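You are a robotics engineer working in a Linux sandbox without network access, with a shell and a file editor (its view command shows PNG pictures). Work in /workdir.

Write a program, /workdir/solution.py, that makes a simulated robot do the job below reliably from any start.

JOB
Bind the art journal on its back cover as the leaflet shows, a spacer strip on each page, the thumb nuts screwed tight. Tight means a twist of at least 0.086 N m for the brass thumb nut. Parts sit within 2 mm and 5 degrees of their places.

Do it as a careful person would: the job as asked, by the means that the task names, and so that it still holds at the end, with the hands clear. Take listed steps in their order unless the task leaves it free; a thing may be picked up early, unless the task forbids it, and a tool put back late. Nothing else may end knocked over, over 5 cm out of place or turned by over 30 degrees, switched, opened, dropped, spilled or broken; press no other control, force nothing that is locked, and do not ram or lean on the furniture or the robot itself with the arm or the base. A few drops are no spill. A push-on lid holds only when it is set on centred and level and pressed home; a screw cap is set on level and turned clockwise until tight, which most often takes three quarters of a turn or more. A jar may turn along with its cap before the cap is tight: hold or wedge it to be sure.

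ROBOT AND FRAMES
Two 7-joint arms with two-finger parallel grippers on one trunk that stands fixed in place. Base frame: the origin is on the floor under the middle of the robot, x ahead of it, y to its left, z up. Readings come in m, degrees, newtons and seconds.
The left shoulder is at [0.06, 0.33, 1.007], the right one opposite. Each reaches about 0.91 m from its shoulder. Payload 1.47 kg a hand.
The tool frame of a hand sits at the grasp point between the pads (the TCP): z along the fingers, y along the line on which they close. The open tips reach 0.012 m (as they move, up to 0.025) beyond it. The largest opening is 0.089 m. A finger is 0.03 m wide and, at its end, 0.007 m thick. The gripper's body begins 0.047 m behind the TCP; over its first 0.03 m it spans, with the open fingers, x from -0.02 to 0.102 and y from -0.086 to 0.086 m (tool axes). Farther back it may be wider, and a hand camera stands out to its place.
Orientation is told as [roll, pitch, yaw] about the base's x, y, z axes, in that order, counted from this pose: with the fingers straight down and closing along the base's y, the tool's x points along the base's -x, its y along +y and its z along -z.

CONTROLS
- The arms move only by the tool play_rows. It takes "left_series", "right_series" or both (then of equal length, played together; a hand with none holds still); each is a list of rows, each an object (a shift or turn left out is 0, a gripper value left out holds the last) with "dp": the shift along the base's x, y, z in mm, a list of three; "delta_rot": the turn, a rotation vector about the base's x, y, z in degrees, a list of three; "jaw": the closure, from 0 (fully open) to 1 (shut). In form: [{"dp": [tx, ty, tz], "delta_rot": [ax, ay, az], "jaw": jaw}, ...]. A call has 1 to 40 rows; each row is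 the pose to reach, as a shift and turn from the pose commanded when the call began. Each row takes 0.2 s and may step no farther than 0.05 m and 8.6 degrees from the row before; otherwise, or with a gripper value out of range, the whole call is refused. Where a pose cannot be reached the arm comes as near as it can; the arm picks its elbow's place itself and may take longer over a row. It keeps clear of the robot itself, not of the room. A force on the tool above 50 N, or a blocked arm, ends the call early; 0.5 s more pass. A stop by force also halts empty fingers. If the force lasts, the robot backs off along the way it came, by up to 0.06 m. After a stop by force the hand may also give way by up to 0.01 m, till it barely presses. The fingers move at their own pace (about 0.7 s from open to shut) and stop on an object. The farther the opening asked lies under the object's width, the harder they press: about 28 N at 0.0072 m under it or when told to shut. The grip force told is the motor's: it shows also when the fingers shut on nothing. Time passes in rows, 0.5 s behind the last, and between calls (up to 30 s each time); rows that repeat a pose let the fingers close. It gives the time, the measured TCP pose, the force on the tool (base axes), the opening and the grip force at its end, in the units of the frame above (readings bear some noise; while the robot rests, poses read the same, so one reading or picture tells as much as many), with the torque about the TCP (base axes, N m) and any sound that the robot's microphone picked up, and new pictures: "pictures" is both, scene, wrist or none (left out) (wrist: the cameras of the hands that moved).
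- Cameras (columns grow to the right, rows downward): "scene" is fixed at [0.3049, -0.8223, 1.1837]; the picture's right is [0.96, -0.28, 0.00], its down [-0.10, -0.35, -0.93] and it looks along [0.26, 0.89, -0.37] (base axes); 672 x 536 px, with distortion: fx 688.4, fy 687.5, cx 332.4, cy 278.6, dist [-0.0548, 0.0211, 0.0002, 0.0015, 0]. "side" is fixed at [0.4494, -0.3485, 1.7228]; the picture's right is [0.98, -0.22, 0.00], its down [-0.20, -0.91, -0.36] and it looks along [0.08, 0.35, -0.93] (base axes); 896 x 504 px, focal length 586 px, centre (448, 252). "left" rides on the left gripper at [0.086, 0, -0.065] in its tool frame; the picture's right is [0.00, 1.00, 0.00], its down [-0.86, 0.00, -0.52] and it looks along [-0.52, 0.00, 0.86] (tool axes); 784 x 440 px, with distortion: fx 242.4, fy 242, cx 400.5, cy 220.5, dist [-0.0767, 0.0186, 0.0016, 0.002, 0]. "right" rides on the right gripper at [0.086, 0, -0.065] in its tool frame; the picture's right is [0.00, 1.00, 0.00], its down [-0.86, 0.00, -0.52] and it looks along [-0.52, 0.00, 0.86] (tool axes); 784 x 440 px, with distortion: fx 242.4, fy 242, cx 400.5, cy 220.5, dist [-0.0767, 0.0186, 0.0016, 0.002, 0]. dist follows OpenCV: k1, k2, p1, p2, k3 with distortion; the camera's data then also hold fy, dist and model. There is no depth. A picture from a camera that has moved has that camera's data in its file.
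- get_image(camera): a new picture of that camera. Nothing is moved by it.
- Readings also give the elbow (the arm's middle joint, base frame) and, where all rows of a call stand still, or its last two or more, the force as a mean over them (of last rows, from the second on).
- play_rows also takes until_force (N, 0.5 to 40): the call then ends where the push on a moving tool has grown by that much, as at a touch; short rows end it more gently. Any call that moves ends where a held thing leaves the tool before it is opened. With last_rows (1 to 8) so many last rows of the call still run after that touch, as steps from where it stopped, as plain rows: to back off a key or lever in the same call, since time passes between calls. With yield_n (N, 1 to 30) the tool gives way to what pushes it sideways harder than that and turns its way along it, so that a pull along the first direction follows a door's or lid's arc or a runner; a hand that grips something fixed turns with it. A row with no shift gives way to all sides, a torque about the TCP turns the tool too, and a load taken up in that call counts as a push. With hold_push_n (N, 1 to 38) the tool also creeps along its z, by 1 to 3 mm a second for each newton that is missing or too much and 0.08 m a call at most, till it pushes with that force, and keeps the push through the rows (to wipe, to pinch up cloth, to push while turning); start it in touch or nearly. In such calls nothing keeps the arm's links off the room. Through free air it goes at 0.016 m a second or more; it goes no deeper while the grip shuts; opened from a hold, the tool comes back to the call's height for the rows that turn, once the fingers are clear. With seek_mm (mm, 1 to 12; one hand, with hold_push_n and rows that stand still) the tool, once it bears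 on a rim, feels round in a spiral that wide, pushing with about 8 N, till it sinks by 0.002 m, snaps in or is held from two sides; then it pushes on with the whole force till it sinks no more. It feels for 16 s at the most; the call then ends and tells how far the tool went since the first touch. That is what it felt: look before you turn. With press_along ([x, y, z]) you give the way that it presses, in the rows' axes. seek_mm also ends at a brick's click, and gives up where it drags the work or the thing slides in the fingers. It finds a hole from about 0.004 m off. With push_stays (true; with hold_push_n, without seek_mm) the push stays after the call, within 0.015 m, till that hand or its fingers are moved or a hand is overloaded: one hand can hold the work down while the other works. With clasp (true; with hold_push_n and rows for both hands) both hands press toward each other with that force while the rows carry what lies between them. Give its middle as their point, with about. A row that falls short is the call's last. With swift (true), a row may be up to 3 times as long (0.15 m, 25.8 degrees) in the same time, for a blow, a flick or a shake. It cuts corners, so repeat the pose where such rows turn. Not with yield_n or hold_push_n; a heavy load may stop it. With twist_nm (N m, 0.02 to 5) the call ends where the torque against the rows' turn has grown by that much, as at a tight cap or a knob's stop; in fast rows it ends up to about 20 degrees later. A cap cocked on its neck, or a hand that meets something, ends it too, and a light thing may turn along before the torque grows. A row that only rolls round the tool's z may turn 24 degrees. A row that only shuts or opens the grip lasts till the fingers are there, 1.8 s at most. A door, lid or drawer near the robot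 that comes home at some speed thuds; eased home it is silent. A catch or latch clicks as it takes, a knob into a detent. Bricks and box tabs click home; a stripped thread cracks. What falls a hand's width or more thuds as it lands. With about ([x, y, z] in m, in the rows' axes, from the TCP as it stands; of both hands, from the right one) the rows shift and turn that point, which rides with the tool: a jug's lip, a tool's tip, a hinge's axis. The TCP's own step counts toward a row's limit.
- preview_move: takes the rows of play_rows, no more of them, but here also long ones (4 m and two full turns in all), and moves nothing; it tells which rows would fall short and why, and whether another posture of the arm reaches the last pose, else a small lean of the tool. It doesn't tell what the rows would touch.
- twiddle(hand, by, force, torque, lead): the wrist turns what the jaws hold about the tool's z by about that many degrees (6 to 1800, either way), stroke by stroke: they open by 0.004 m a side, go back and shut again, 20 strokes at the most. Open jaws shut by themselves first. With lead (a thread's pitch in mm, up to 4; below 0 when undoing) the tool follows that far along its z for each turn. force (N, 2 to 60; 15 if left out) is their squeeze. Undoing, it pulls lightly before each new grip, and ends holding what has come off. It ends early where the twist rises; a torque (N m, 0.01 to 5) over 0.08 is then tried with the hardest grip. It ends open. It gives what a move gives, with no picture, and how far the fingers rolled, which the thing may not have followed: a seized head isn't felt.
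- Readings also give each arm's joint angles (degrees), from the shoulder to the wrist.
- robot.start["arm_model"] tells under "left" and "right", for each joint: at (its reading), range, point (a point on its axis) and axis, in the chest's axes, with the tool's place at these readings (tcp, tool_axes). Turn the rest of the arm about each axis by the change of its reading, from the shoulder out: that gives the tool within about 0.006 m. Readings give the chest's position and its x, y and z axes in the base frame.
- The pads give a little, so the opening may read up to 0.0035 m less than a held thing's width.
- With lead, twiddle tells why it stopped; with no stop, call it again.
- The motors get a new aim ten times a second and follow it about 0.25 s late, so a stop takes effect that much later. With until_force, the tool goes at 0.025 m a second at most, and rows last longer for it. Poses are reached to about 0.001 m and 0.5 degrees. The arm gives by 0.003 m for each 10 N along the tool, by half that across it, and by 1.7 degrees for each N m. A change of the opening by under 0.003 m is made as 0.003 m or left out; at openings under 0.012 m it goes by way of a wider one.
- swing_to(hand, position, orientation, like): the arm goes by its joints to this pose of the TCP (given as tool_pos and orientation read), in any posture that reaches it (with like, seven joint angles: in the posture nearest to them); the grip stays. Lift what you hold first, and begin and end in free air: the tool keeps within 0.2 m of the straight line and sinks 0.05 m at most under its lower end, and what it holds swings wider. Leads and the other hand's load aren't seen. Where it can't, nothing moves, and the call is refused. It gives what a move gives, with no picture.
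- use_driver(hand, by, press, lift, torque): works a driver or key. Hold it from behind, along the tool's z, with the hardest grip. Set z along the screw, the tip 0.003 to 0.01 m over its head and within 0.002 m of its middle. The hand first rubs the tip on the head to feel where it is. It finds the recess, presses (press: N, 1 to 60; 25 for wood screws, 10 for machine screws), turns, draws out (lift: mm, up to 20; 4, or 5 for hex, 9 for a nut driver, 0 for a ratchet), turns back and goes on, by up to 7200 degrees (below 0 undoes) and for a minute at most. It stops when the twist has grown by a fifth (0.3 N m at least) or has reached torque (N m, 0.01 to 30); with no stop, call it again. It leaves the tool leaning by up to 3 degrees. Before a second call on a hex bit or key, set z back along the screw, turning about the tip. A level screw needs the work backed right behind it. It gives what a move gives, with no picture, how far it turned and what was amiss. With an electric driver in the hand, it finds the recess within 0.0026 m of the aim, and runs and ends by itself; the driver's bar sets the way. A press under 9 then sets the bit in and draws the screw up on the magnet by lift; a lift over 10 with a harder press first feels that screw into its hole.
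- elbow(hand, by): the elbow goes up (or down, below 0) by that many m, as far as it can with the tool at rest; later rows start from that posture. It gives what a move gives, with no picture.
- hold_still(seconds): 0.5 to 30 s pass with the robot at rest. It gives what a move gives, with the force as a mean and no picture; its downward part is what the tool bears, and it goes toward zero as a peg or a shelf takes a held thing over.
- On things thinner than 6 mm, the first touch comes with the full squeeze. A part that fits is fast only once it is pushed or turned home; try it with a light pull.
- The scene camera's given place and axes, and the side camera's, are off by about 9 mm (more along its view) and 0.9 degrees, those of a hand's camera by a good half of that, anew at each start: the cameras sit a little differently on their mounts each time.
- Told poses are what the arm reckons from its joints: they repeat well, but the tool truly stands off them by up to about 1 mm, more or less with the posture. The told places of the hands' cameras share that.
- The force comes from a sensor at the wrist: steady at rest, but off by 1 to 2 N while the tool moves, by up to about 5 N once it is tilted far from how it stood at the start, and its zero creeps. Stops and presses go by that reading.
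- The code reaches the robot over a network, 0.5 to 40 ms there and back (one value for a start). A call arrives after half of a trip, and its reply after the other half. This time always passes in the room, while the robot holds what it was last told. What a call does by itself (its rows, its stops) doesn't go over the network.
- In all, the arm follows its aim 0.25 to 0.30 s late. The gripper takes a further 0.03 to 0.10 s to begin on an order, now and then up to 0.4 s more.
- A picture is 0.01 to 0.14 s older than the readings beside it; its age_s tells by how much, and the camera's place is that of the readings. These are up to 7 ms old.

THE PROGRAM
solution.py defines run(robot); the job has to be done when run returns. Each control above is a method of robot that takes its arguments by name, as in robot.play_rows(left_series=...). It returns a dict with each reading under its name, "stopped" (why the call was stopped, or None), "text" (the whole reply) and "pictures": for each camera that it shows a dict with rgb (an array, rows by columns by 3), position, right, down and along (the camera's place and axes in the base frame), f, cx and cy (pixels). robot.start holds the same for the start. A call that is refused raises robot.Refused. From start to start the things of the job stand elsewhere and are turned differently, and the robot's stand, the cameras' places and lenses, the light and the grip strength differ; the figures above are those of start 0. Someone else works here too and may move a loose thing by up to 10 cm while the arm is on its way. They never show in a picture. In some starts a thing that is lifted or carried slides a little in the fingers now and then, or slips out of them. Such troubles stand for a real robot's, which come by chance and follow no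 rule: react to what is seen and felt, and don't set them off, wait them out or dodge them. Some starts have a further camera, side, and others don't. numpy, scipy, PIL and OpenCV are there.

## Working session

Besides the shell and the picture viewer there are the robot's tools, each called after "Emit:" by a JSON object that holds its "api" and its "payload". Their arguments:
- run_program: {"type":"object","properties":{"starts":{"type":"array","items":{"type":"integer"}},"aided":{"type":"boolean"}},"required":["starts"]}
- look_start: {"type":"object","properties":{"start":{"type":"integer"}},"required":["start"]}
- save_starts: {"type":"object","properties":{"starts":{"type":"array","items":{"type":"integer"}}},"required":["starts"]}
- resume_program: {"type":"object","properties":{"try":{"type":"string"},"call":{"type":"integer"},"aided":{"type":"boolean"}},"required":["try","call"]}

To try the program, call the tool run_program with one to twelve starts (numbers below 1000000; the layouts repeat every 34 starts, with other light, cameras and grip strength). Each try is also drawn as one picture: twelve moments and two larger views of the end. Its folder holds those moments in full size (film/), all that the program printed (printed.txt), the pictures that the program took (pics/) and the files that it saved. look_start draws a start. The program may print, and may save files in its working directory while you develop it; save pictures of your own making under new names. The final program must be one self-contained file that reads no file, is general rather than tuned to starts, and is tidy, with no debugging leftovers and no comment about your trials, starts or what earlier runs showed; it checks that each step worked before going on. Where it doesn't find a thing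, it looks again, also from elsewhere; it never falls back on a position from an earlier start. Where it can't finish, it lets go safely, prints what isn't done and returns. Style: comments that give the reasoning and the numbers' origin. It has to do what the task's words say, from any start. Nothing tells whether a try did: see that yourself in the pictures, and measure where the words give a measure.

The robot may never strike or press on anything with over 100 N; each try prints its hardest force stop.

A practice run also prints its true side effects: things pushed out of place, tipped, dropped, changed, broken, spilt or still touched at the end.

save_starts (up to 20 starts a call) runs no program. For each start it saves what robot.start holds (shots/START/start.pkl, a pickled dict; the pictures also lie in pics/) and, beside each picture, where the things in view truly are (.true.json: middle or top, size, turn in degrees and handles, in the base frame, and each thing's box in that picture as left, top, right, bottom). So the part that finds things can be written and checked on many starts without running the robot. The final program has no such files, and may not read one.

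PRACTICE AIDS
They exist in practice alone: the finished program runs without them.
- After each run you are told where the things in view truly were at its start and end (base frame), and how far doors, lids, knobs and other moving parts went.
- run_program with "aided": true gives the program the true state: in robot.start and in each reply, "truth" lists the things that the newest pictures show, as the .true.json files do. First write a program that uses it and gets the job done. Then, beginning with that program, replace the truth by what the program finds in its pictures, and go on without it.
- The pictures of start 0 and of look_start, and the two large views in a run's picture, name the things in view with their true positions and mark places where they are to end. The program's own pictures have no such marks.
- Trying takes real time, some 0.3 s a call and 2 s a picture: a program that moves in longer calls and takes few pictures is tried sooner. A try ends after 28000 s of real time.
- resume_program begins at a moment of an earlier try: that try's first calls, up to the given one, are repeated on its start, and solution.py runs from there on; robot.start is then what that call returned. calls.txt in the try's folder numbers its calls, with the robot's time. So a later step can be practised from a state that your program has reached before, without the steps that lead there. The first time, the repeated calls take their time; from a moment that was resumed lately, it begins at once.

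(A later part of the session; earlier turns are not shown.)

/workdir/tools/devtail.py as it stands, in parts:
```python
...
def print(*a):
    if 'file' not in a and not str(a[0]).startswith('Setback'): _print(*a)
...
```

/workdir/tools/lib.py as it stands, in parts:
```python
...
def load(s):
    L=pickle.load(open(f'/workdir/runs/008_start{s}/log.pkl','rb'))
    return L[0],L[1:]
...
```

```bash
cd /workdir && cat src/gripper.py src/kit.py; grep -n 'DROP spacer strip 17 0' -A32 runs/025_start45/log.txt | cut -c1-260
```

```text
# ---------------------------------------------------------------------------------------------
# The hands. A hand's pose is thought of as the bearing of its camera from the TCP (0 is away
# from the robot) with the fingers straight down, followed by a lean about a level axis.
# ---------------------------------------------------------------------------------------------
WIDEST = 0.089
DOWN = turn(X, 180)          # fingers down, camera at bearing 0
TOLD_ZERO = turn(Y, 180)     # the pose that orientations are told from
FELL_SHORT = "it fell short"


def tip_length(opening):
    """How far the fingertips reach beyond the TCP (found by touch): they swing on a linkage."""
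    return np.interp(opening, [0, 0.018, 0.036, 0.055, 0.071, 0.089], [0.0245, 0.0254, 0.0247, 0.0222, 0.0187, 0.0124])


def hand_bodies(opening):
    """Corners of the convex bodies that a hand's own camera sees, in the tool frame:
    the pads, the ribs on their backs, the links and the palm."""
    tip, half = tip_length(opening), opening / 2
    pad = list(product((-0.015, 0.015), (half, half + 0.0065), (tip, tip - 0.038)))
    rib = list(product((-0.010, 0.010), (half + 0.0065, half + 0.014), (tip - 0.008, tip - 0.038)))
    link = [(x, y, z) for x in (-0.014, 0.014)
            for y, z in ((half + 0.004, tip - 0.035), (half + 0.022, tip - 0.040), (0.012, -0.065), (0.066 + 0.45 * half, -0.065))]
    palm = [(x * wide, y, z) for x in (-1, 1) for y in (-0.055, 0.055) for wide, z in ((0.026, -0.047), (0.031, -0.07))]
    return [np.array(body) * (1, side, 1) for body in (pad, rib, link) for side in (1, -1)] + [np.array(palm)]


@cache
def hand_points(opening):
    """Points about 5 mm apart on those bodies, on the camera, on the box at the hand's back and on the wrist."""
    boxes = [((0.070, 0.104), (-0.015, 0.015), (-0.047, -0.082)), ((-0.063, -0.03), (-0.02, 0.02), (-0.075, -0.115))]
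    points = np.vstack([np.linspace(a, b, 2 + int(np.linalg.norm(a - b) / 0.005))
                        for body in hand_bodies(opening) + [np.array(list(product(*box))) for box in boxes]
                        for a, b in combinations(body, 2) if np.sum(abs(a - b) > 1e-6) <= 2])
    wrist = [circle(0.045, z, 16) for z in np.linspace(-0.10, -0.28, 7)]
    return np.vstack([points[np.unique(np.round(points / 0.003), axis=0, return_index=True)[1]], *wrist])


def hand_pose(position, bearing, lean=(0, 0, 0)):
    return shift(position) @ turn(lean) @ turn(Z, bearing) @ DOWN


def bearing_and_lean(pose):
    lean = unit(np.cross(-Z, pose[:3, 2])) * (180 - tilt(pose))
    return azimuth((turn(-lean) @ pose)[:3, 0]), lean


def glide(start, end, step=0.04):
    """Poses along the straight way, `step` m and 8 degrees apart at most (a row may take 50 mm and 8.6).

    The camera never swings through bearing 180, where the last joint has its stop.
    """
    a, b = (np.r_[pose[:3, 3], np.hstack(bearing_and_lean(pose))] for pose in (start, end))
    count = max(np.linalg.norm((b - a)[:3]) / step, (abs(b[3] - a[3]) + np.linalg.norm((b - a)[4:])) / 8, 1)
    return [hand_pose(v[:3], v[3], v[4:]) for v in np.linspace(a, b, int(np.ceil(count)) + 1)[1:]]


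class Hand:
    def __init__(self, robot, name):
        self.robot, self.name, self.reading = robot, name, robot.start
        self.side = 1 if name == "left" else -1
        arm = robot.start["arm_model"][name]
        shoulder, elbow, wrist = (np.array(arm["point"][joint]) for joint in (0, 3, 4))
        self.shoulder = shoulder + robot.start["chest position"]
        self.arm_length = np.linalg.norm(elbow - shoulder) + np.linalg.norm(wrist - elbow)
        along = self.measured[:3, 2]
        self.wrist_behind = (arm["tcp"] - wrist) @ along
        self.wrist_beside = np.linalg.norm(np.cross(arm["tcp"] - wrist, along))
        self.aim, self.readings_taken = self.measured, 1
        self.opening = WIDEST
        self.mount, self.board_tint = np.zeros(6), None
        # Out of the other arm's way: at shoulder height, a forearm ahead and a little outward.
        self.parking = hand_pose(self.shoulder + (0.45, 0.16 * self.side, 0), -90 * self.side)

    def read(self, key):
        return np.array(self.reading[f"{self.name}_{key}"])

    @property
    def measured(self):
        pose = shift(self.read("tool_pos"))
        pose[:3, :3] = Rot.from_euler("xyz", self.read("orientation"), degrees=True).as_matrix()
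        return pose @ TOLD_ZERO

    @property
    def bearing(self):
        return bearing_and_lean(self.aim)[0]

    def holds(self, kind):
        """Whether the jaws, told to grip, stand as wide as this part. The pads give by up to 3.5 mm,
        and a page that is held askew is narrower still."""
        less = 0.006 if kind.width > 0.03 else 0.0035
        return self.opening < kind.width - 0.005 and -less < self.read("gripper_width") - kind.width < 0.002

    def unfold(self):
        """Go to the parking place with the elbow up and the joints in the middle of their ranges.
        From a posture with the elbow out, the first joint meets its stop on the way across the bench."""
        angles = Rot.from_matrix((self.parking @ TOLD_ZERO)[:3, :3]).as_euler("xyz", degrees=True)
        self.reading = self.robot.swing_to(hand=self.name, position=list(self.parking[:3, 3]), orientation=list(angles),
                                           like=[0, 0, 0, 100, 0, 80, -90])
        self.follow(self.parking, self.reading["stopped"])

    def spare_reach(self, pose):
        """By how many m the arm is longer than this pose needs; below 0 it falls short.

        The wrist joint can lie anywhere on a circle round the tool's axis. A pose with the camera
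        within 40 degrees of facing the shoulder is too near the last joint's stop and counts as out of reach.
        """
        outward = pose[:3, 3] - self.shoulder
        bearing = bearing_and_lean(pose)[0]
        if abs(bearing - azimuth(outward)) > 140 or abs(bearing) > 170:
            return -1.0
        along = outward @ pose[:3, 2] - self.wrist_behind
        across = np.linalg.norm(np.cross(outward, pose[:3, 2])) - self.wrist_beside
        return self.arm_length - np.hypot(along, across)

    def play(self, poses, opening=None, **options):
        """Go through the poses, a row each. Returns why the arm was stopped, or None."""
        for first in range(0, len(poses), 40):
            chunk = poses[first:first + 40]
            rows = [{"dp": list(1000 * (pose[:3, 3] - self.aim[:3, 3])), "delta_rot": list(turn_between(self.aim, pose))}
                    for pose in chunk]
            if opening is not None:
                self.opening = min(opening, WIDEST)
                rows[0]["jaw"] = 1 - self.opening / WIDEST
            self.reading = self.robot.play_rows(**{f"{self.name}_series": rows}, **options)
            self.follow(chunk[-1], self.reading["stopped"])
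            if self.reading["stopped"] or distance(self.aim, chunk[-1]) > 0.01:
                return self.reading["stopped"] or FELL_SHORT
        return None

    def follow(self, goal, stopped):
        """Keep track of the commanded pose, which the rows count from and no reading tells.

        A move ends some 0.4 mm off it at random, so readings are averaged in; where the robot
        itself has changed the aim, the average starts anew.
        """
        measured = self.measured
        off, turned = measured[:3, 3] - goal[:3, 3], turn_between(goal, measured)
        astray = stopped or np.linalg.norm(off) > 0.0025 or np.linalg.norm(turned) > 1.5
        self.readings_taken = 1 if astray else min(self.readings_taken + 1, 8)
        self.aim = turn(turned / self.readings_taken) @ goal
        self.aim[:3, 3] = goal[:3, 3] + off / self.readings_taken

    def move(self, pose, opening=None, step=0.04, **options):
        return self.play(glide(self.aim, pose, step), opening, **options)

    def rise(self, by, **options):
        return self.move(shift(0, 0, by) @ self.aim, **options)

    def sink(self, pose):
        """Go down to a pose until something is touched, slowly enough to stop within a mm. Returns the height left."""
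        self.move(pose, step=0.0015, until_force=3)
        return self.measured[2, 3] - pose[2, 3]

    def seek(self, goal):
        """From a touch above the goal, let the robot feel round for a hole and follow it down. Returns the height left.
        If the part were free already, it would feel round at the bottom instead; so it first has to bear a push."""
        light = self.read("wrist_force")[2]
        self.rise(-0.002)
        if self.read("wrist_force")[2] > light + 1:
            self.play([self.aim] * 2, hold_push_n=3, seek_mm=2.5, press_along=[0, 0, -1])
            self.follow(self.measured, True)
        return self.sink(shift(0, 0, goal[2, 3] - self.aim[2, 3]) @ self.aim)

    def rub_down(self, goal, enough, widths):
        """Sink toward the goal; while more than `enough` is left, spiral out from the touch and in again, so wide
        each time, to find a hole too shallow for seek(). The arm gives 0.3 mm for each N, so this presses with 3 to 5 N.
        The book is dragged along within its 1.5 mm of play, which counts against the width. Returns the height left."""
        height = self.sink(goal)
        touch = shift(0, 0, height) @ goal
        for width in widths:
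            if height > enough:
                self.play([shift(width * out * np.cos(0.9 * row), width * out * np.sin(0.9 * row), -0.0009 - 0.0007 * out) @ touch
                           for row, out in enumerate(1 - abs(np.linspace(-0.9, 1, 40)))], until_force=9)
                height = self.sink(goal)
        return height

    def set_jaws(self, opening):
        return self.play([self.aim] * 2, opening)

    def grip(self, kind):
        """Shut on a part with full force, which the jaws have from 7.2 mm under its width. On a wide part they
        are sent no farther: if one pad missed it, the other would shove it along. Tells whether they hold it."""
        self.set_jaws(kind.width - 0.009 if kind.width > 0.03 else 0.0)
        return self.holds(kind)

    def view(self, picture):
        bodies = [apply(self.measured, body) for body in hand_bodies(self.read("gripper_width"))]
        return View(picture, bodies, self.mount, self.board_tint)

    def rest(self):
        self.reading = self.robot.hold_still(seconds=0.5)

    def look(self):
        """A picture with the arm at rest: pictures are older than the pose told with them."""
        self.rest()
        return self.view(self.robot.get_image(camera=self.name)["pictures"][self.name])
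# ---------------------------------------------------------------------------------------------
# The kit. Sizes are the parts' own, in m. A part's frame sits at the middle of its underside,
# x along its length, y toward the spine, z up; `spine` is how far its holes lie off the middle.
# A tint is (log red/green, log blue/green, log green) against the pale board in the same picture,
# which cancels light and colour cast; the bounds are drawn halfway to the next colour on the table.
# ---------------------------------------------------------------------------------------------
Kind = namedtuple("Kind", "name length width thick spine tint round")
BACK = Kind("back cover", 0.126, 0.058, 0.003, 0.019, ((-0.52, -0.21), (0.5, 1.05), (-4, -0.7)), False)
FRONT = BACK._replace(name="front cover")
BLUE = Kind("blue page", 0.120, 0.055, 0.0023, 0.0185, ((-3, -0.5), (0.42, 3), (-3, 1)), False)
YELLOW = BLUE._replace(name="yellow page", tint=((-0.25, 0.28), (-6, -0.55), (-1.6, 1)))
GREEN = BLUE._replace(name="green page", tint=((-3, -0.25), (-0.9, -0.05), (-3, 1)))
PINK = BLUE._replace(name="pink page", tint=((0.2, 3), (0.33, 3), (-3, 1)))
STRIP = Kind("spacer strip", 0.120, 0.015, 0.003, 0.0, ((0.075, 0.25), (-0.09, 0.13), (-2.2, -0.15)), False)
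WASHER = Kind("washer", 0.019, 0.019, 0.003, 0.0, ((-0.28, -0.055), (0.11, 0.45), (-1.3, 1)), True)
NUT = Kind("thumb nut", 0.018, 0.018, 0.010, 0.0, ((-0.25, 0.8), (-3, -0.3), (-3, 1)), True)
PAGES = (BLUE, YELLOW, GREEN, PINK)
GOLD = ((-0.22, 0.18), (-3, -0.3), (-3, 1))    # a nut's top; its wall mirrors the reddish wood
PALE = ((-0.08, 0.065), (-0.11, 0.12), (-1.2, 0.4))   # the boards, as against the orange table

# The leaflet's steps 2 to 12, from the back cover up.
STEPS = (BLUE, STRIP, YELLOW, STRIP, GREEN, STRIP, PINK, STRIP, FRONT, WASHER, WASHER, NUT, NUT)

HOLE = 0.006          # the holes' diameter; the posts are 5 mm thick and 3.2 mm at the tip
POSTS = (-0.042, 0.042)
POST_TOP = 0.038      # above the back cover's underside
SHOULDER = 0.0295     # here the thin threaded tip ends in a flat step
CHAMFER = 0.00045     # on a washer's rim
NUT_SINKS = 0.003     # a nut slips this far over the tip before its thread begins
PITCH = 0.0008
ART = 0.003           # the collage on a page and the dome on a nut stand this much higher at most
REST = 0.008          # the parts and the back cover lie this high above the board, on small rests
BOARD = 0.009         # the board's thickness
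LEAFLET = (0.420, 0.297)   # A3
643:DROP spacer strip 17 0
644-  #460 t800 l n2  (765.4 31.8 842.2) F(0.0 -0.1 -0.4) Tz0.04 w22.8  
645-  #461 t801 l n2  (765.3 31.8 842.2) F(0.2 -0.2 -0.6) Tz0.03 w0.0  
646-!! SETBACK dropped
647-  #463 t803 l n2  (765.3 31.8 842.2) F(0.3 -0.1 -0.5) Tz0.02 w22.1  
648-  #464 t805 l n6  (723.2 71.6 848.1) F(-0.2 -0.1 -0.1) Tz0.01 w88.8  
649-  #466 pic 106 left
650-  #467 t809 l n12  (723.0 72.0 848.4) F(0.0 -0.2 -0.5) Tz0.01 w88.8  
651-  #469 pic 107 left
652-  #470 t813 l n12  (723.2 71.3 847.6) F(-0.3 -0.2 -0.3) Tz0.02 w88.8  
653-  #472 pic 108 left
654-      lean 0.84 (767.9 24.6 779.5) yaw -90.2 tip (-0.5 -1.2)
655-      lean 0.84 (768.0 24.5 779.3) yaw -90.1 tip (-0.4 -1.9)
656-      lean 0.84 (768.0 24.5 779.5) yaw -90.1 tip (-0.4 -2.1)
657-      lean 0.84 (768.0 24.6 779.5) yaw -90.1 tip (-0.5 -2.0)
658-      lean 0.84 (767.9 24.5 779.4) yaw -90.2 tip (-0.4 -2.4)
659-    fit spacer strip 3 (767.5 24.3 779.4) yaw -90.2 tip (-0.6 0.6) sup (0.85 0.86 0.65 0.69) b-0.12  TRUE (767 25) z (778 781) yaw -90.0 tilt 0
660-    fit spacer strip 3 (767.5 24.3 779.4) yaw -90.1 tip (-0.6 0.0) sup (0.86 0.84 0.63 0.66) b-0.08  TRUE (767 25) z (778 781) yaw -90.0 tilt 0
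661-    ASTRAY spacer strip (767.5 24.3 779.4) yaw -90.1 tip (-0.6 0.0) TRUE (767 25) z (778 781) yaw -90.0 tilt 0
662-  #473 t820 l n26  (725.7 67.6 847.1) F(0.2 0.0 -0.6) Tz0.01 w1.2  
663-!! SETBACK the left arm was stopped: it fell short
664-  #474 t820 l n24  (724.4 67.8 847.0) F(0.0 -0.2 -0.4) Tz0.00 w1.2  
665-!! SETBACK the left arm was stopped: it fell short
666-  #475 t821 l n23  (723.8 67.1 846.8) F(0.2 -0.1 -0.4) Tz0.00 w1.2  
667-!! SETBACK the left arm was stopped: it fell short
668-  #476 t822 l n23  (722.8 66.9 845.6) F(0.0 -0.2 -0.4) Tz0.01 w1.2  
669-!! SETBACK the left arm was stopped: it fell short
670-  #477 t823 l n22  (721.9 66.6 845.5) F(-0.1 -0.1 -0.3) Tz0.00 w1.2  
671-!! SETBACK the left arm was stopped: it fell short
672-  #478 t824 l n21  (720.7 65.9 844.4) F(-0.1 0.0 -0.4) Tz0.01 w1.2  
673-!! SETBACK the left arm was stopped: it fell short
674-  #479 t824 l n20  (720.4 65.9 844.9) F(-0.1 -0.1 -0.4) Tz0.01 w1.2  
675-!! SETBACK the left arm was stopped: it fell short
```

```bash
cd /workdir && sed -n '468,478p' runs/025_start45/calls.txt | cut -c1-400; ls runs/025_start45; cat tools/devtail.py | head -90
```

```text
468 810.2 s hold_still
469 810.2 s get_image
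470 813.2 s play_rows
471 814.2 s hold_still
472 814.2 s get_image
473 819.5 s play_rows
474 820.3 s play_rows
475 821.1 s play_rows
476 821.8 s play_rows
477 822.8 s play_rows
478 823.6 s play_rows
calls.txt
film
film.png
log.txt
pics
printed.txt
rec.pkl
solution.py


# ===== DEV TAIL (not in the final program) =====
import pickle as _pk, time as _tm, traceback as _tb, sys as _sys
_LOG = open('log.txt', 'w', buffering=1) if not globals().get('_REPLAY') else _sys.stdout
_CAP = 3000
class _TimeUp(Exception): pass
_REC = []; _TRUTH = [None]; _NPIC = [0]
def _f(v, k=1000, d=1): return '(' + ' '.join('%.*f' % (d, x * k) for x in np.ravel(v)) + ')'
def _log(*a): _LOG.write(' '.join(map(str, a)) + '\n')
def _pz(p): return _f(p[:3, 3]) + ' yaw %.1f tip %s' % (azimuth(p[:3, 0]), _f(np.degrees(np.arcsin(p[2, :2])), 1))
def _tr(kind, pose):
    key = {'washer': 'cream washer', 'thumb nut': 'brass thumb nut'}.get(kind.name, kind.name)
    T = [t for t in _TRUTH[0] or [] if t['name'] == key]
    if not T: return ''
    t = min(T, key=lambda t: np.linalg.norm(np.array(t['centre']) - pose[:3, 3]))
    return ' TRUE %s z %s yaw %s tilt %s' % (_f(t['centre'][:2], d=0), _f(t['foot_top_z'], d=0), t['yaw'], t['tilt'])
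class _Rec:
    def __init__(s, robot): s._r = robot; s.start = robot.start; s.Refused = robot.Refused; s.keep('start', {}, robot.start)
    def keep(s, name, kw, r):
        q = dict(r); q['pictures'] = {n: {k: v for k, v in p.items() if k != 'rgb'} for n, p in (r.get('pictures') or {}).items()}
        _REC.append((name, kw, q))
        if r.get('truth') is not None: _TRUTH[0] = r['truth']
    def __getattr__(s, name):
        def call(**kw):
            r = getattr(s._r, name)(**kw); s.keep(name, kw, r)
            if r.get('time', 0) > _CAP: raise _TimeUp()
            if name == 'get_image': _NPIC[0] += 1; _log('  #%d pic %d %s' % (len(_REC) - 1, _NPIC[0], kw['camera']))
            elif name != 'hold_still':
                h = kw.get('hand') or ('left' if 'left_series' in kw else 'right'); rows = kw.get(h + '_series', [])
                extra = [l for l in r['text'].split('\n') if not l.startswith(('left', 'right', 'time', 'chest', 'stopped'))]; extra = [e[-45:] for e in extra]
                _log('  #%d t%.0f %s n%d %s %s F%s Tz%.2f w%.1f %s %s' % (len(_REC) - 1, r['time'], h[0], len(rows), ' '.join('%s=%s' % (k[:5], v) for k, v in kw.items() if not k.endswith('series')), _f(r[h + '_tool_pos']), _f(r[h + '_wrist_force'], 1), r[h + '_wrist_torque'][2], r[h + '_gripper_width'] * 1000, ('STOP ' + r['stopped'].split(': ')[-1 if ': ' not in r['stopped'] else 1][:24]) if r['stopped'] else '', extra or ''))
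            return r
        return call
def _wrap(name, show, owner=None):
    old = getattr(owner, name) if owner else globals()[name]
    def new(*a, **k):
        r = old(*a, **k); show(r, *a, **k); return r
    setattr(owner, name, new) if owner else globals().__setitem__(name, new)
_wrap('fit_outline', lambda r, v, kind, *a, **k: _log('    fit', kind.name, len(v), _pz(r.pose), 'sup', _f(r.support, 1, 2), 'b%.2f' % r.bias, _tr(kind, r.pose)))
def _lg(r, pl, place, seat=None, rough=False):
    if _sys._getframe(2).f_code.co_name != 'push' and (seat is not None or r is None):
        _log('== %s %s' % (pl.part.kind.name, _pz(place)), r and '%s roll %.0f pitch %.0f off %.0f c%.0f facing %s' % (r.hand.name, r.grip.roll, np.degrees(np.arcsin(r.grip.pose[2, 1])), r.grip.offset * 1000, r.cost, r.facing), 'cpu %.0f wall %.0f' % (_tm.process_time(), _tm.time() - _T0))
_wrap('grasp', _lg, Planner)
_wrap('push', lambda r, pl: _log('    SLIDE', r and _f(r.by[:2], d=0), 'cpu %.0f' % _tm.process_time(), r and (r.hand.name, _pz(r.pose), r.on_ground, round(r.cost))), Planner)
_wrap('choose_stroke', lambda r, *a, **k: _log('    stroke', r[0].handicap, r[1:]))
_wrap('calibrate', lambda r, *a, **k: _log('    mount', r and (_f(r[0]), len(r[1]))))
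_wrap('find_bench', lambda r, *a, **k: _log('    bench', None if r is None else _pz(r)))
_wrap('offer', lambda r, job, part, grasp: _log('    held vs grip', _pz(grasp.grip.pose @ job.hold @ turn(Z, grasp.facing)), 'seat', _pz(grasp.seat)), Job)
_wrap('see_book', lambda r, job: _log('    book', r, _pz(job.stack[0].pose), _tr(BACK, job.stack[0].pose)), Job)
_wrap('see_astray', lambda r, v, kind, *a: _log('    ASTRAY', kind.name, None if r is None else _pz(r) + _tr(kind, r)))
_wrap('lean_to_fit', lambda r, *a: _log('      lean %.2f' % r[0], _pz(r[1])))
_wrap('seek', lambda r, h, g: _log('    SEEK'), Hand)
_wrap('press_spine', lambda r, *a: _log('    PRESSED'), Job)
_wrap('add', lambda r, job, kind, post: _log('DONE', kind.name, len(job.stack) - 1), Job)
_wrap('lay_down', lambda r, job, part: _log('    LAID', _pz(part.pose), part.lost), Job)
_wrap('sink', lambda r, *a: _log('    left %.1f' % (r * 1000)), Hand)
_oi = Setback.__init__
def _ni(s, *a): _oi(s, *a); _log('!! SETBACK', *a)
_print = print
def print(*a):
    if 'file' not in a and not str(a[0]).startswith('Setback'): _print(*a)
Setback.__init__ = _ni
_run = run; _T0 = _tm.time()
def run(robot):
    try: _run(_Rec(robot))
    except _TimeUp: _log('TIME UP'); print('time up')
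    except Exception: _log(_tb.format_exc()); print(_tb.format_exc()[-600:])
    finally:
        _log('END cpu %.0f wall %.0f' % (_tm.process_time(), _tm.time() - _T0))
        if not globals().get('_REPLAY'): _pk.dump(_REC, open('rec.pkl', 'wb'))
```

```bash
cd /workdir && python3 - <<'E'
import pickle
R=pickle.load(open('runs/025_start45/rec.pkl','rb'))
for i in (470,473,474,480,488):
    n,kw,r=R[i]
    print(i,n,r['stopped']); print(r['text'][:1100]); 
    rows=kw.get('left_series',[]); print(rows[0],rows[-1], len(rows)); print()
E
```

```text
470 play_rows None
time: 813.2
left_tool_pos: [0.7232, 0.0713, 0.8476]
left_orientation: [0.0, -0.1, -90.0]
left_wrist_force: [-0.3, -0.2, -0.3]
left_wrist_torque: [0.04, -0.05, 0.02]
left_gripper_width: 0.0888
left_gripper_force: 0.0
left_joint angles: [24.4, 63.3, -8.7, 39.4, 8.0, 77.7, 108.8]
left_elbow: [0.3232, 0.2189, 1.092]
right_tool_pos: [0.51, -0.4901, 1.0077]
right_orientation: [0.1, 0.1, -90.2]
right_wrist_force: [0.8, 0.4, 0.5]
right_wrist_torque: [-0.06, 0.12, 0.01]
right_gripper_width: 0.0888
right_gripper_force: 0.1
right_joint angles: [29.2, 0.2, -48.9, 110.1, 0.3, 69.7, -109.7]
right_elbow: [0.1098, -0.3471, 1.3]
left joints allow a turn about the tool's z of: [290.0, -70.0]
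chest position: [-0.0, -0.0001, 1.007]
chest axes: [[1.0, 0.0, 0.0], [0.0, 1.0, 0.0], [0.0, 0.0, 1.0]]
{'dp': [np.float64(0.001042699947939596), np.float64(-0.008296812592442637), np.float64(-0.0012524643818734305)], 'delta_rot': [np.float64(-0.0010651456188701548), np.float64(0.0052135443905022266), np.float64(7.4979189967423014)], 'jaw': 0.0} {'dp': [np.float64(0.012512399374831062), np.float64(-0.09956175110935328), np.float64(-0.015029572582925255)], 'delta_rot': [np.float64(-6.853477116315996e-05), np.float64(0.03926749150351994), np.float64(89.97504057102068)]} 12

473 play_rows None
time: 819.5
left_tool_pos: [0.7257, 0.0676, 0.8471]
left_orientation: [-0.6, 2.2, -107.2]
left_wrist_force: [0.2, 0.0, -0.6]
left_wrist_torque: [0.01, 0.01, 0.01]
left_gripper_width: 0.0012
left_gripper_force: 0.0
left_joint angles: [23.5, 71.5, -6.1, 24.0, 3.6, 85.3, 94.0]
left_elbow: [0.332, 0.218, 1.0501]
left hand out of reach, approached as far as the arm can: row 3 (row 3: the arm is stretched; short by 0.003 m and 3.0 degrees)
right_tool_pos: [0.5101, -0.4901, 1.0076]
right_orientation: [0.1, 0.1, -90.1]
right_wrist_force: [0.7, 0.4, 0.2]
right_wrist_torque: [-0.06, 0.1, 0.0]
right_gripper_width: 0.0888
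right_gripper_force: 0.1
right_joint angles: [29.2, 0.2, -48.9, 110.1, 0.3, 69.7, -109.7]
right_elbow: [0.1098, -0.3471, 1.3]
left joints allow a turn about the tool's z of: [270.0, -80.0]
chest position: [-0.0, -0.0001, 1.007]
chest axes: [[1.0, 0.0, 0.0], [0.0, 1.0, 0.0], [0.0, 0.0, 1.0]]
{'dp': [np.float64(1.6854173457295785), np.float64(-1.7110183129462193), np.float64(-0.24387544878612388)], 'delta_rot': [np.float64(0.9222801206325267), np.float64(0.05675663014892758), np.float64(-6.91692216621696)], 'jaw': 0.9775280898876404} {'dp': [np.float64(43.82085098896893), np.float64(-44.4864761366017), np.float64(-6.340761668437889)], 'delta_rot': [np.float64(-0.05102388313333335), np.float64(37.37309599796328), np.float64(-175.92095133580355)]} 26

474 play_rows None
time: 820.3
left_tool_pos: [0.7244, 0.0678, 0.847]
left_orientation: [-1.0, 2.8, -110.7]
left_wrist_force: [0.0, -0.2, -0.4]
left_wrist_torque: [0.05, -0.01, 0.0]
left_gripper_width: 0.0012
left_gripper_force: 0.1
left_joint angles: [23.8, 71.2, -6.1, 24.6, 3.0, 85.3, 90.8]
left_elbow: [0.3311, 0.2161, 1.0519]
left hand out of reach, approached as far as the arm can: row 1 (row 1: the arm is stretched; short by 0.003 m and 3.0 degrees)
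right_tool_pos: [0.5101, -0.4901, 1.0076]
right_orientation: [0.1, 0.1, -90.2]
right_wrist_force: [0.6, 0.3, 0.4]
right_wrist_torque: [-0.05, 0.09, 0.0]
right_gripper_width: 0.0888
right_gripper_force: 0.1
right_joint angles: [29.2, 0.2, -48.9, 110.1, 0.3, 69.7, -109.7]
right_elbow: [0.1098, -0.3471, 1.3]
left joints allow a turn about the tool's z of: [270.0, -80.0]
chest position: [-0.0, -0.0001, 1.007]
chest axes: [[1.0, 0.0, 0.0], [0.0, 1.0, 0.0], [0.0, 0.0, 1.0]]
{'dp': [np.float64(1.7180599076913605), np.float64(-1.7029545164319593), np.float64(-0.21858202818825223)], 'delta_rot': [np.float64(0.9127616924039026), np.float64(0.3289119024349886), np.float64(-6.7689326605080264)], 'jaw': 0.9775280898876404} {'dp': [np.float64(41.23343778459287), np.float64(-40.87090839436719), np.float64(-5.245968676518276)], 'delta_rot': [np.float64(4.6969597565712675), np.float64(37.064513768297196), np.float64(-158.6455439923694)]} 24

480 play_rows None
time: 825.2
left_tool_pos: [0.7191, 0.0661, 0.844]
left_orientation: [-4.1, 4.2, -136.1]
left_wrist_force: [0.2, -0.3, -0.6]
left_wrist_torque: [0.07, 0.02, 0.01]
left_gripper_width: 0.0012
left_gripper_force: 0.1
left_joint angles: [24.2, 72.3, -2.6, 22.9, -2.9, 87.0, 67.6]
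left_elbow: [0.33, 0.2111, 1.0461]
left hand out of reach, approached as far as the arm can: row 1 (row 1: the arm is stretched; short by 0.004 m and 3.0 degrees)
right_tool_pos: [0.5101, -0.49, 1.0076]
right_orientation: [0.1, 0.1, -90.1]
right_wrist_force: [0.5, 0.6, 0.3]
right_wrist_torque: [-0.09, 0.07, 0.0]
right_gripper_width: 0.0888
right_gripper_force: 0.1
right_joint angles: [29.2, 0.2, -48.9, 110.1, 0.3, 69.7, -109.7]
right_elbow: [0.1098, -0.3471, 1.3]
left joints allow a turn about the tool's z of: [250.0, -110.0]
chest position: [-0.0, -0.0001, 1.007]
chest axes: [[1.0, 0.0, 0.0], [0.0, 1.0, 0.0], [0.0, 0.0, 1.0]]
{'dp': [np.float64(2.3266718892296367), np.float64(-1.9585454197183632), np.float64(-0.1522984338259148)], 'delta_rot': [np.float64(0.9608196210111651), np.float64(0.6967841834107875), np.float64(-6.826735780263462)], 'jaw': 0.9775280898876404} {'dp': [np.float64(46.53343778459285), np.float64(-39.170908394367196), np.float64(-3.045968676518296)], 'delta_rot': [np.float64(8.940304024459016), np.float64(34.863554896084494), np.float64(-133.1279021723526)]} 20

488 play_rows None
time: 834.6
left_tool_pos: [0.5106, 0.4894, 1.007]
left_orientation: [0.0, -0.1, 89.7]
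left_wrist_force: [0.3, 0.0, -0.5]
left_wrist_torque: [0.0, 0.01, 0.01]
left_gripper_width: 0.0888
left_gripper_force: 0.1
left_joint angles: [-10.7, 0.3, -8.7, 110.0, -0.1, 69.7, -109.7]
left_elbow: [0.111, 0.348, 1.2999]
right_tool_pos: [0.5101, -0.4901, 1.0076]
right_orientation: [0.1, 0.1, -90.2]
right_wrist_force: [0.9, 0.6, 0.1]
right_wrist_torque: [-0.11, 0.13, 0.0]
right_gripper_width: 0.0888
right_gripper_force: 0.2
right_joint angles: [29.2, 0.2, -48.9, 110.1, 0.4, 69.7, -109.7]
right_elbow: [0.1098, -0.3471, 1.3]
left joints allow a turn about the tool's z of: [60.0, -280.0]
chest position: [-0.0, -0.0002, 1.007]
chest axes: [[1.0, 0.0001, -0.0001], [-0.0001, 1.0, 0.0001], [0.0001, -0.0001, 1.0]]
{'dp': [np.float64(-12.856250000000014), np.float64(26.5875), np.float64(10.268750000000049)], 'delta_rot': [np.float64(-0.4438352227840441), np.float64(1.054529318095719), np.float64(-7.188408364129794)], 'jaw': 0.0} {'dp': [np.float64(-205.7), np.float64(425.4), np.float64(164.2999999999999)], 'delta_rot': [np.float64(-4.6254379948731446), np.float64(8.80447230828104), np.float64(-115.9269234838003)]} 16
```

```bash
cd /workdir && grep -n 'DROP spacer strip 8 -13' -A150 runs/025_start9/log.txt | grep -v -E 'lean|fit ' | cut -c1-200 | head -130
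```

```text
98:DROP spacer strip 8 -13
99-  #82 t127 r n2  (705.7 -87.5 838.4) F(-0.1 -0.2 0.2) Tz0.00 w23.2  
100-  #83 t128 r n2  (705.7 -87.5 838.4) F(-0.1 -0.2 0.1) Tz0.00 w0.0  
101-!! SETBACK dropped
102-  #85 t130 r n2  (705.7 -87.5 838.4) F(0.0 -0.1 0.1) Tz-0.01 w22.0  
103-  #86 t132 r n1  (705.8 -87.4 848.7) F(0.1 -0.2 0.0) Tz-0.01 w88.7  
104-  #88 pic 22 right
105-  #89 t136 r n12  (705.9 -87.2 848.8) F(-0.1 -0.1 0.0) Tz0.00 w88.7  
106-  #91 pic 23 right
107-  #92 t140 r n12  (706.2 -86.7 849.3) F(-0.5 0.3 0.3) Tz-0.01 w88.7  
108-  #94 pic 24 right
116-    ASTRAY spacer strip (706.0 -88.0 764.0) yaw -89.6 tip (-0.1 0.0) TRUE (706 -87) z (762 765) yaw -90.0 tilt 0
117-== spacer strip (706.0 -88.0 764.0) yaw -89.6 tip (-0.1 0.0) right roll 0 pitch 0 off -0 c65 facing -180 cpu 22 wall 298
118-== spacer strip (706.0 -88.0 764.0) yaw -89.6 tip (-0.1 0.0) right roll 0 pitch 0 off -0 c65 facing -180 cpu 23 wall 299
119-  #95 t154 r n23  (705.9 -87.4 839.2) F(0.0 0.0 -0.1) Tz-0.01 w21.7  
120-  #97 pic 25 right
123-  #98 t156 r n2  (706.0 -87.5 809.8) F(0.3 0.1 0.4) Tz0.00 w21.7  
124-  #100 pic 26 right
127-  #101 t161 r n15 until=3 (705.6 -88.1 790.6) F(-0.4 0.0 0.5) Tz0.00 w22.0 STOP the force on the tool ch 
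128-    left 2.7
129-  #102 t162 r n2  (705.6 -88.2 790.5) F(-0.2 0.1 0.0) Tz-0.01 w0.0  
130-  #103 t163 r n2  (706.5 -87.4 790.9) F(0.0 0.0 0.2) Tz0.00 w22.0  
131-!! SETBACK the spacer strip was not gripped
132-  #104 t165 r n4  (705.6 -87.5 839.3) F(0.0 -0.1 -0.3) Tz0.00 w22.0  
133-  #105 t166 r n1  (706.7 -87.3 848.8) F(-0.2 -0.1 -0.1) Tz-0.01 w88.7  
134-  #107 pic 27 right
135-  #108 t170 r n12  (706.2 -86.5 848.6) F(-0.1 0.0 0.0) Tz-0.01 w88.7  
136-  #110 pic 28 right
137-  #111 t174 r n12  (705.5 -87.0 848.4) F(0.0 -0.1 0.0) Tz-0.02 w88.7  
138-  #113 pic 29 right
146-    ASTRAY spacer strip (706.3 -87.9 764.0) yaw -89.5 tip (-0.1 -0.0) TRUE (706 -87) z (762 765) yaw -90.0 tilt 0
147-== spacer strip (706.3 -87.9 764.0) yaw -89.5 tip (-0.1 -0.0) right roll 0 pitch 0 off -0 c67 facing 0 cpu 31 wall 363
148-== spacer strip (706.3 -87.9 764.0) yaw -89.5 tip (-0.1 -0.0) right roll 0 pitch 0 off -0 c67 facing 0 cpu 32 wall 365
149-    SLIDE (1 -80) cpu 48 ('right', '(686.9 -15.6 790.0) yaw 0.5 tip (0.0 0.0)', np.True_, 53)
150-  #114 t203 r n12  (687.4 -15.5 838.5) F(0.0 -0.3 -0.4) Tz-0.01 w0.9  
151-  #115 t204 r n4  (686.3 -15.0 808.1) F(0.3 -0.1 0.0) Tz0.00 w0.9  
152-  #116 t208 r n15 until=3 (687.3 -15.5 787.4) F(0.0 -0.2 0.0) Tz0.00 w0.9  
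153-    left 0.4
154-  #117 t208 r n1  (687.4 -15.7 787.5) F(0.0 -0.2 -0.2) Tz-0.01 w0.9  
155-  #118 t211 r n40 until=3 (687.4 -29.4 790.2) F(-1.5 -1.5 3.4) Tz-0.02 w1.2 STOP the force on the tool ch 
156-  #119 t212 r n1  (688.0 -27.2 789.8) F(-1.1 -2.1 4.1) Tz-0.03 w1.2  
157-  #120 t213 r n1  (687.0 -25.3 792.9) F(-0.1 -0.2 -0.3) Tz-0.01 w12.1  
158-!! SETBACK the spacer strip had to be pushed clear
159-  #121 t214 r n4  (687.1 -25.4 838.8) F(0.0 0.0 -0.3) Tz-0.01 w12.1  
160-  #122 t217 r n12  (706.7 -96.2 849.3) F(-0.2 -0.2 -0.4) Tz0.01 w88.7  
161-  #124 pic 30 right
162-  #125 t221 r n12  (706.9 -97.5 848.3) F(0.3 -0.2 -0.1) Tz-0.01 w88.7  
163-  #127 pic 31 right
164-  #128 t225 r n12  (706.8 -96.4 848.9) F(-0.1 0.0 -0.1) Tz0.00 w88.7  
165-  #130 pic 32 right
173-    ASTRAY spacer strip (705.8 -94.6 764.1) yaw -89.4 tip (-0.1 -0.0) TRUE (706 -94) z (762 765) yaw -89.0 tilt 0
174-== spacer strip (705.8 -94.6 764.1) yaw -89.4 tip (-0.1 -0.0) right roll 0 pitch 0 off 10 c61 facing -180 cpu 55 wall 462
175-== spacer strip (705.8 -94.6 764.1) yaw -89.4 tip (-0.1 -0.0) right roll 0 pitch 0 off 10 c61 facing -180 cpu 56 wall 463
176-  #131 t239 r n23  (705.7 -84.4 838.8) F(-0.3 0.0 0.1) Tz0.00 w22.0  
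177-  #133 pic 33 right
180-  #134 t241 r n2  (705.4 -85.0 810.1) F(-0.2 -0.2 0.1) Tz0.00 w22.0  
181-  #136 pic 34 right
184-  #137 t246 r n15 until=3 (706.0 -85.0 790.9) F(-0.4 -0.1 0.8) Tz0.00 w22.0 STOP the force on the tool ch 
185-    left 3.2
186-  #138 t247 r n2  (705.9 -85.1 790.8) F(0.0 -0.1 -0.2) Tz0.00 w0.0  
187-  #139 t248 r n2  (705.9 -85.0 790.9) F(0.1 0.1 0.2) Tz0.00 w22.0  
188-!! SETBACK the spacer strip was not gripped
189-  #140 t250 r n4  (706.1 -84.8 838.8) F(-0.1 -0.2 -0.5) Tz-0.01 w22.0  
190-  #141 t251 r n1  (706.0 -94.6 848.6) F(0.0 -0.1 -0.1) Tz0.00 w88.7  
191-  #143 pic 35 right
192-  #144 t255 r n12  (706.0 -94.5 848.4) F(-0.3 -0.2 -0.4) Tz-0.01 w88.7  
193-  #146 pic 36 right
194-  #147 t259 r n12  (706.2 -94.3 848.5) F(0.0 -0.1 -0.4) Tz0.00 w88.7  
195-  #149 pic 37 right
203-    ASTRAY spacer strip (705.1 -94.8 764.0) yaw -89.5 tip (-0.3 0.0) TRUE (705 -94) z (762 765) yaw -90.0 tilt 0
204-== spacer strip (705.1 -94.8 764.0) yaw -89.5 tip (-0.3 0.0) right roll 0 pitch 0 off -10 c70 facing 0 cpu 63 wall 516
205-== spacer strip (705.1 -94.8 764.0) yaw -89.5 tip (-0.3 0.0) right roll 0 pitch 0 off -10 c70 facing 0 cpu 64 wall 517
206-  #150 t270 r n1  (705.0 -84.8 839.4) F(0.0 -0.3 -0.2) Tz0.01 w21.7  
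207-  #152 pic 38 right
210-  #153 t272 r n2  (705.2 -85.5 810.3) F(-0.1 -0.3 -0.1) Tz0.00 w21.7  
211-  #155 pic 39 right
214-  #156 t277 r n16 until=3 (705.0 -84.6 790.6) F(-0.3 -0.1 0.6) Tz0.00 w21.7 STOP the force on the tool ch 
215-    left 3.1
216-  #157 t278 r n2  (704.9 -84.6 790.6) F(0.0 -0.2 -0.1) Tz0.00 w0.0  
217-  #158 t279 r n2  (704.9 -84.6 790.7) F(0.0 0.0 0.2) Tz-0.01 w22.0  
218-!! SETBACK the spacer strip was not gripped
219-  #159 t281 r n4  (704.6 -85.6 837.8) F(-0.3 -0.8 -0.6) Tz0.00 w22.0  
220-  #160 t282 r n1  (703.9 -95.0 848.9) F(0.0 -0.2 -0.1) Tz0.00 w88.7  
221-  #162 pic 40 right
222-  #163 t286 r n12  (704.9 -94.2 849.9) F(0.0 -0.2 0.3) Tz-0.01 w88.7  
223-  #165 pic 41 right
224-  #166 t290 r n12  (705.1 -94.4 849.6) F(0.1 -0.1 -0.1) Tz0.00 w88.7  
225-  #168 pic 42 right
233-    ASTRAY spacer strip (705.4 -94.6 764.0) yaw -89.4 tip (-0.1 -0.0) TRUE (706 -94) z (762 765) yaw -90.0 tilt 0
234-== spacer strip (705.4 -94.6 764.0) yaw -89.4 tip (-0.1 -0.0) right roll 0 pitch 0 off 30 c77 facing -180 cpu 72 wall 566
235-== spacer strip (705.4 -94.6 764.0) yaw -89.4 tip (-0.1 -0.0) right roll 0 pitch 0 off 30 c77 facing -180 cpu 73 wall 567
236-    SLIDE (-0 12) cpu 88 ('right', '(709.8 -174.6 787.7) yaw 90.6 tip (0.0 0.0)', np.False_, 59)
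237-  #169 t316 r n3  (709.0 -174.8 837.7) F(-0.3 -0.1 -0.5) Tz-0.01 w2.5  
238-  #170 t318 r n4  (709.6 -174.7 805.2) F(-0.1 -0.1 0.0) Tz0.00 w2.5  
239-  #171 t321 r n13 until=3 (709.8 -174.5 787.1) F(-0.2 -0.1 -0.3) Tz0.00 w2.5  
240-    left -0.6
241-  #172 t322 r n1  (709.7 -174.8 788.3) F(-0.1 -0.3 -0.1) Tz0.00 w2.5  
242-  #173 t324 r n9 until=3 (709.1 -157.3 788.2) F(-0.1 -0.3 -0.2) Tz0.00 w2.5  
243-  #174 t325 r n1  (709.5 -160.2 788.0) F(-0.1 -0.2 -0.3) Tz0.00 w2.5  
244-  #175 t326 r n1  (709.9 -160.8 793.3) F(-0.1 -0.1 -0.3) Tz0.00 w12.4  
245-!! SETBACK the spacer strip had to be pushed clear
246-  #176 t327 r n4  (709.9 -160.9 839.1) F(-0.1 -0.1 -0.3) Tz0.00 w12.4  
247-  #177 t328 r n2  (705.2 -82.3 849.3) F(-0.2 0.0 -0.3) Tz0.00 w88.7  
248-  #179 pic 43 right
```

```bash
cd /workdir && cat tools/pics.py | head -30; cat /tmp/pt.py
```

```text
"""pics.py RUN:N RUN:N ... [-c x0,y0,x1,y1] [-s scale] [-k cols]  -> view/m.png ; N = 'pic N' of the log"""
import sys,glob,os,cv2,numpy as np
a=sys.argv[1:];o={'-c':'200,40,600,380','-s':'1.2','-k':'2'};items=[]
while a:
    x=a.pop(0)
    if x in o: o[x]=a.pop(0)
    else: items.append(x)
x0,y0,x1,y1=map(int,o['-c'].split(','));ims=[]
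for it in items:
    r,ns=it.split(':');d=glob.glob(f'/workdir/runs/{r.replace("s","_start")}')[0]
    F=[f for f in sorted(glob.glob(d+'/pics/*.png'),key=lambda f:int(os.path.basename(f).split('_')[0])) if not os.path.basename(f).startswith('000_')]
    for n in ns.split(','):
        im=cv2.imread(F[int(n)-1])[y0:y1,x0:x1];im=(255*(im/255.)**.75).astype(np.uint8)
        im=cv2.resize(im,None,fx=float(o['-s']),fy=float(o['-s']),interpolation=cv2.INTER_CUBIC);cv2.putText(im,f'{r}:{n}',(3,12),0,.45,(255,255,255));ims.append(im)
k=int(o['-k']);ims+=[ims[0]*0]*(-len(ims)%k)
cv2.imwrite('/workdir/view/m.png',np.vstack([np.hstack(ims[i:i+k]) for i in range(0,len(ims),k)]))
import sys;A=sys.argv[1:];sys.argv=['x'];__name__='m'
exec(open('/workdir/tools/plantest.py').read())
def state(s,k):
    hands,R,parts=world(s);z=.003
    for p in parts[1:k]:
        p.pose=parts[0].pose@shift(0,BACK.spine-p.kind.spine,z);z+=p.kind.thick
    return hands,R,parts,parts[k]
def show(s,k,pose=None):
    hands,R,parts,p=state(s,k)
    if pose is not None: p.pose=shift(np.array(pose[:3])/1e3)@turn(Z,pose[3])@turn(X,pose[4])
    t0=time.time();PL=Planner(hands,hands[0],R,parts,p);g=PL.grasp(p.pose,rough=True);u=PL.push()
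    print(s,p.kind.name,(p.pose[:3,3]*1e3).round(),'grasp',g and (g.grip.roll,round(np.degrees(np.arcsin(g.grip.pose[2,1]))),round(g.cost)),'push',u and ((u.by*1e3).round()[:2],round(np.degrees(np.arcsin(u.pose[2,0]))),round(u.cost)),round(time.time()-t0))
for s in (11,23):
    show(s,5);show(s,9)
show(11,9,(801,-211,757.9,-90,0));show(11,9,(797.5,-211,757.9,-90,0));show(11,9,(762.3,-211.4,753.9,-90,8));show(11,9,(770,-211.4,753.5,-90,8.5))
```

```bash
cd /workdir && python3 tools/pics.py 025s9:22,23,26,32 -s 1.5 -k 2 -c 220,40,580,330
```

```text
(no output)
```

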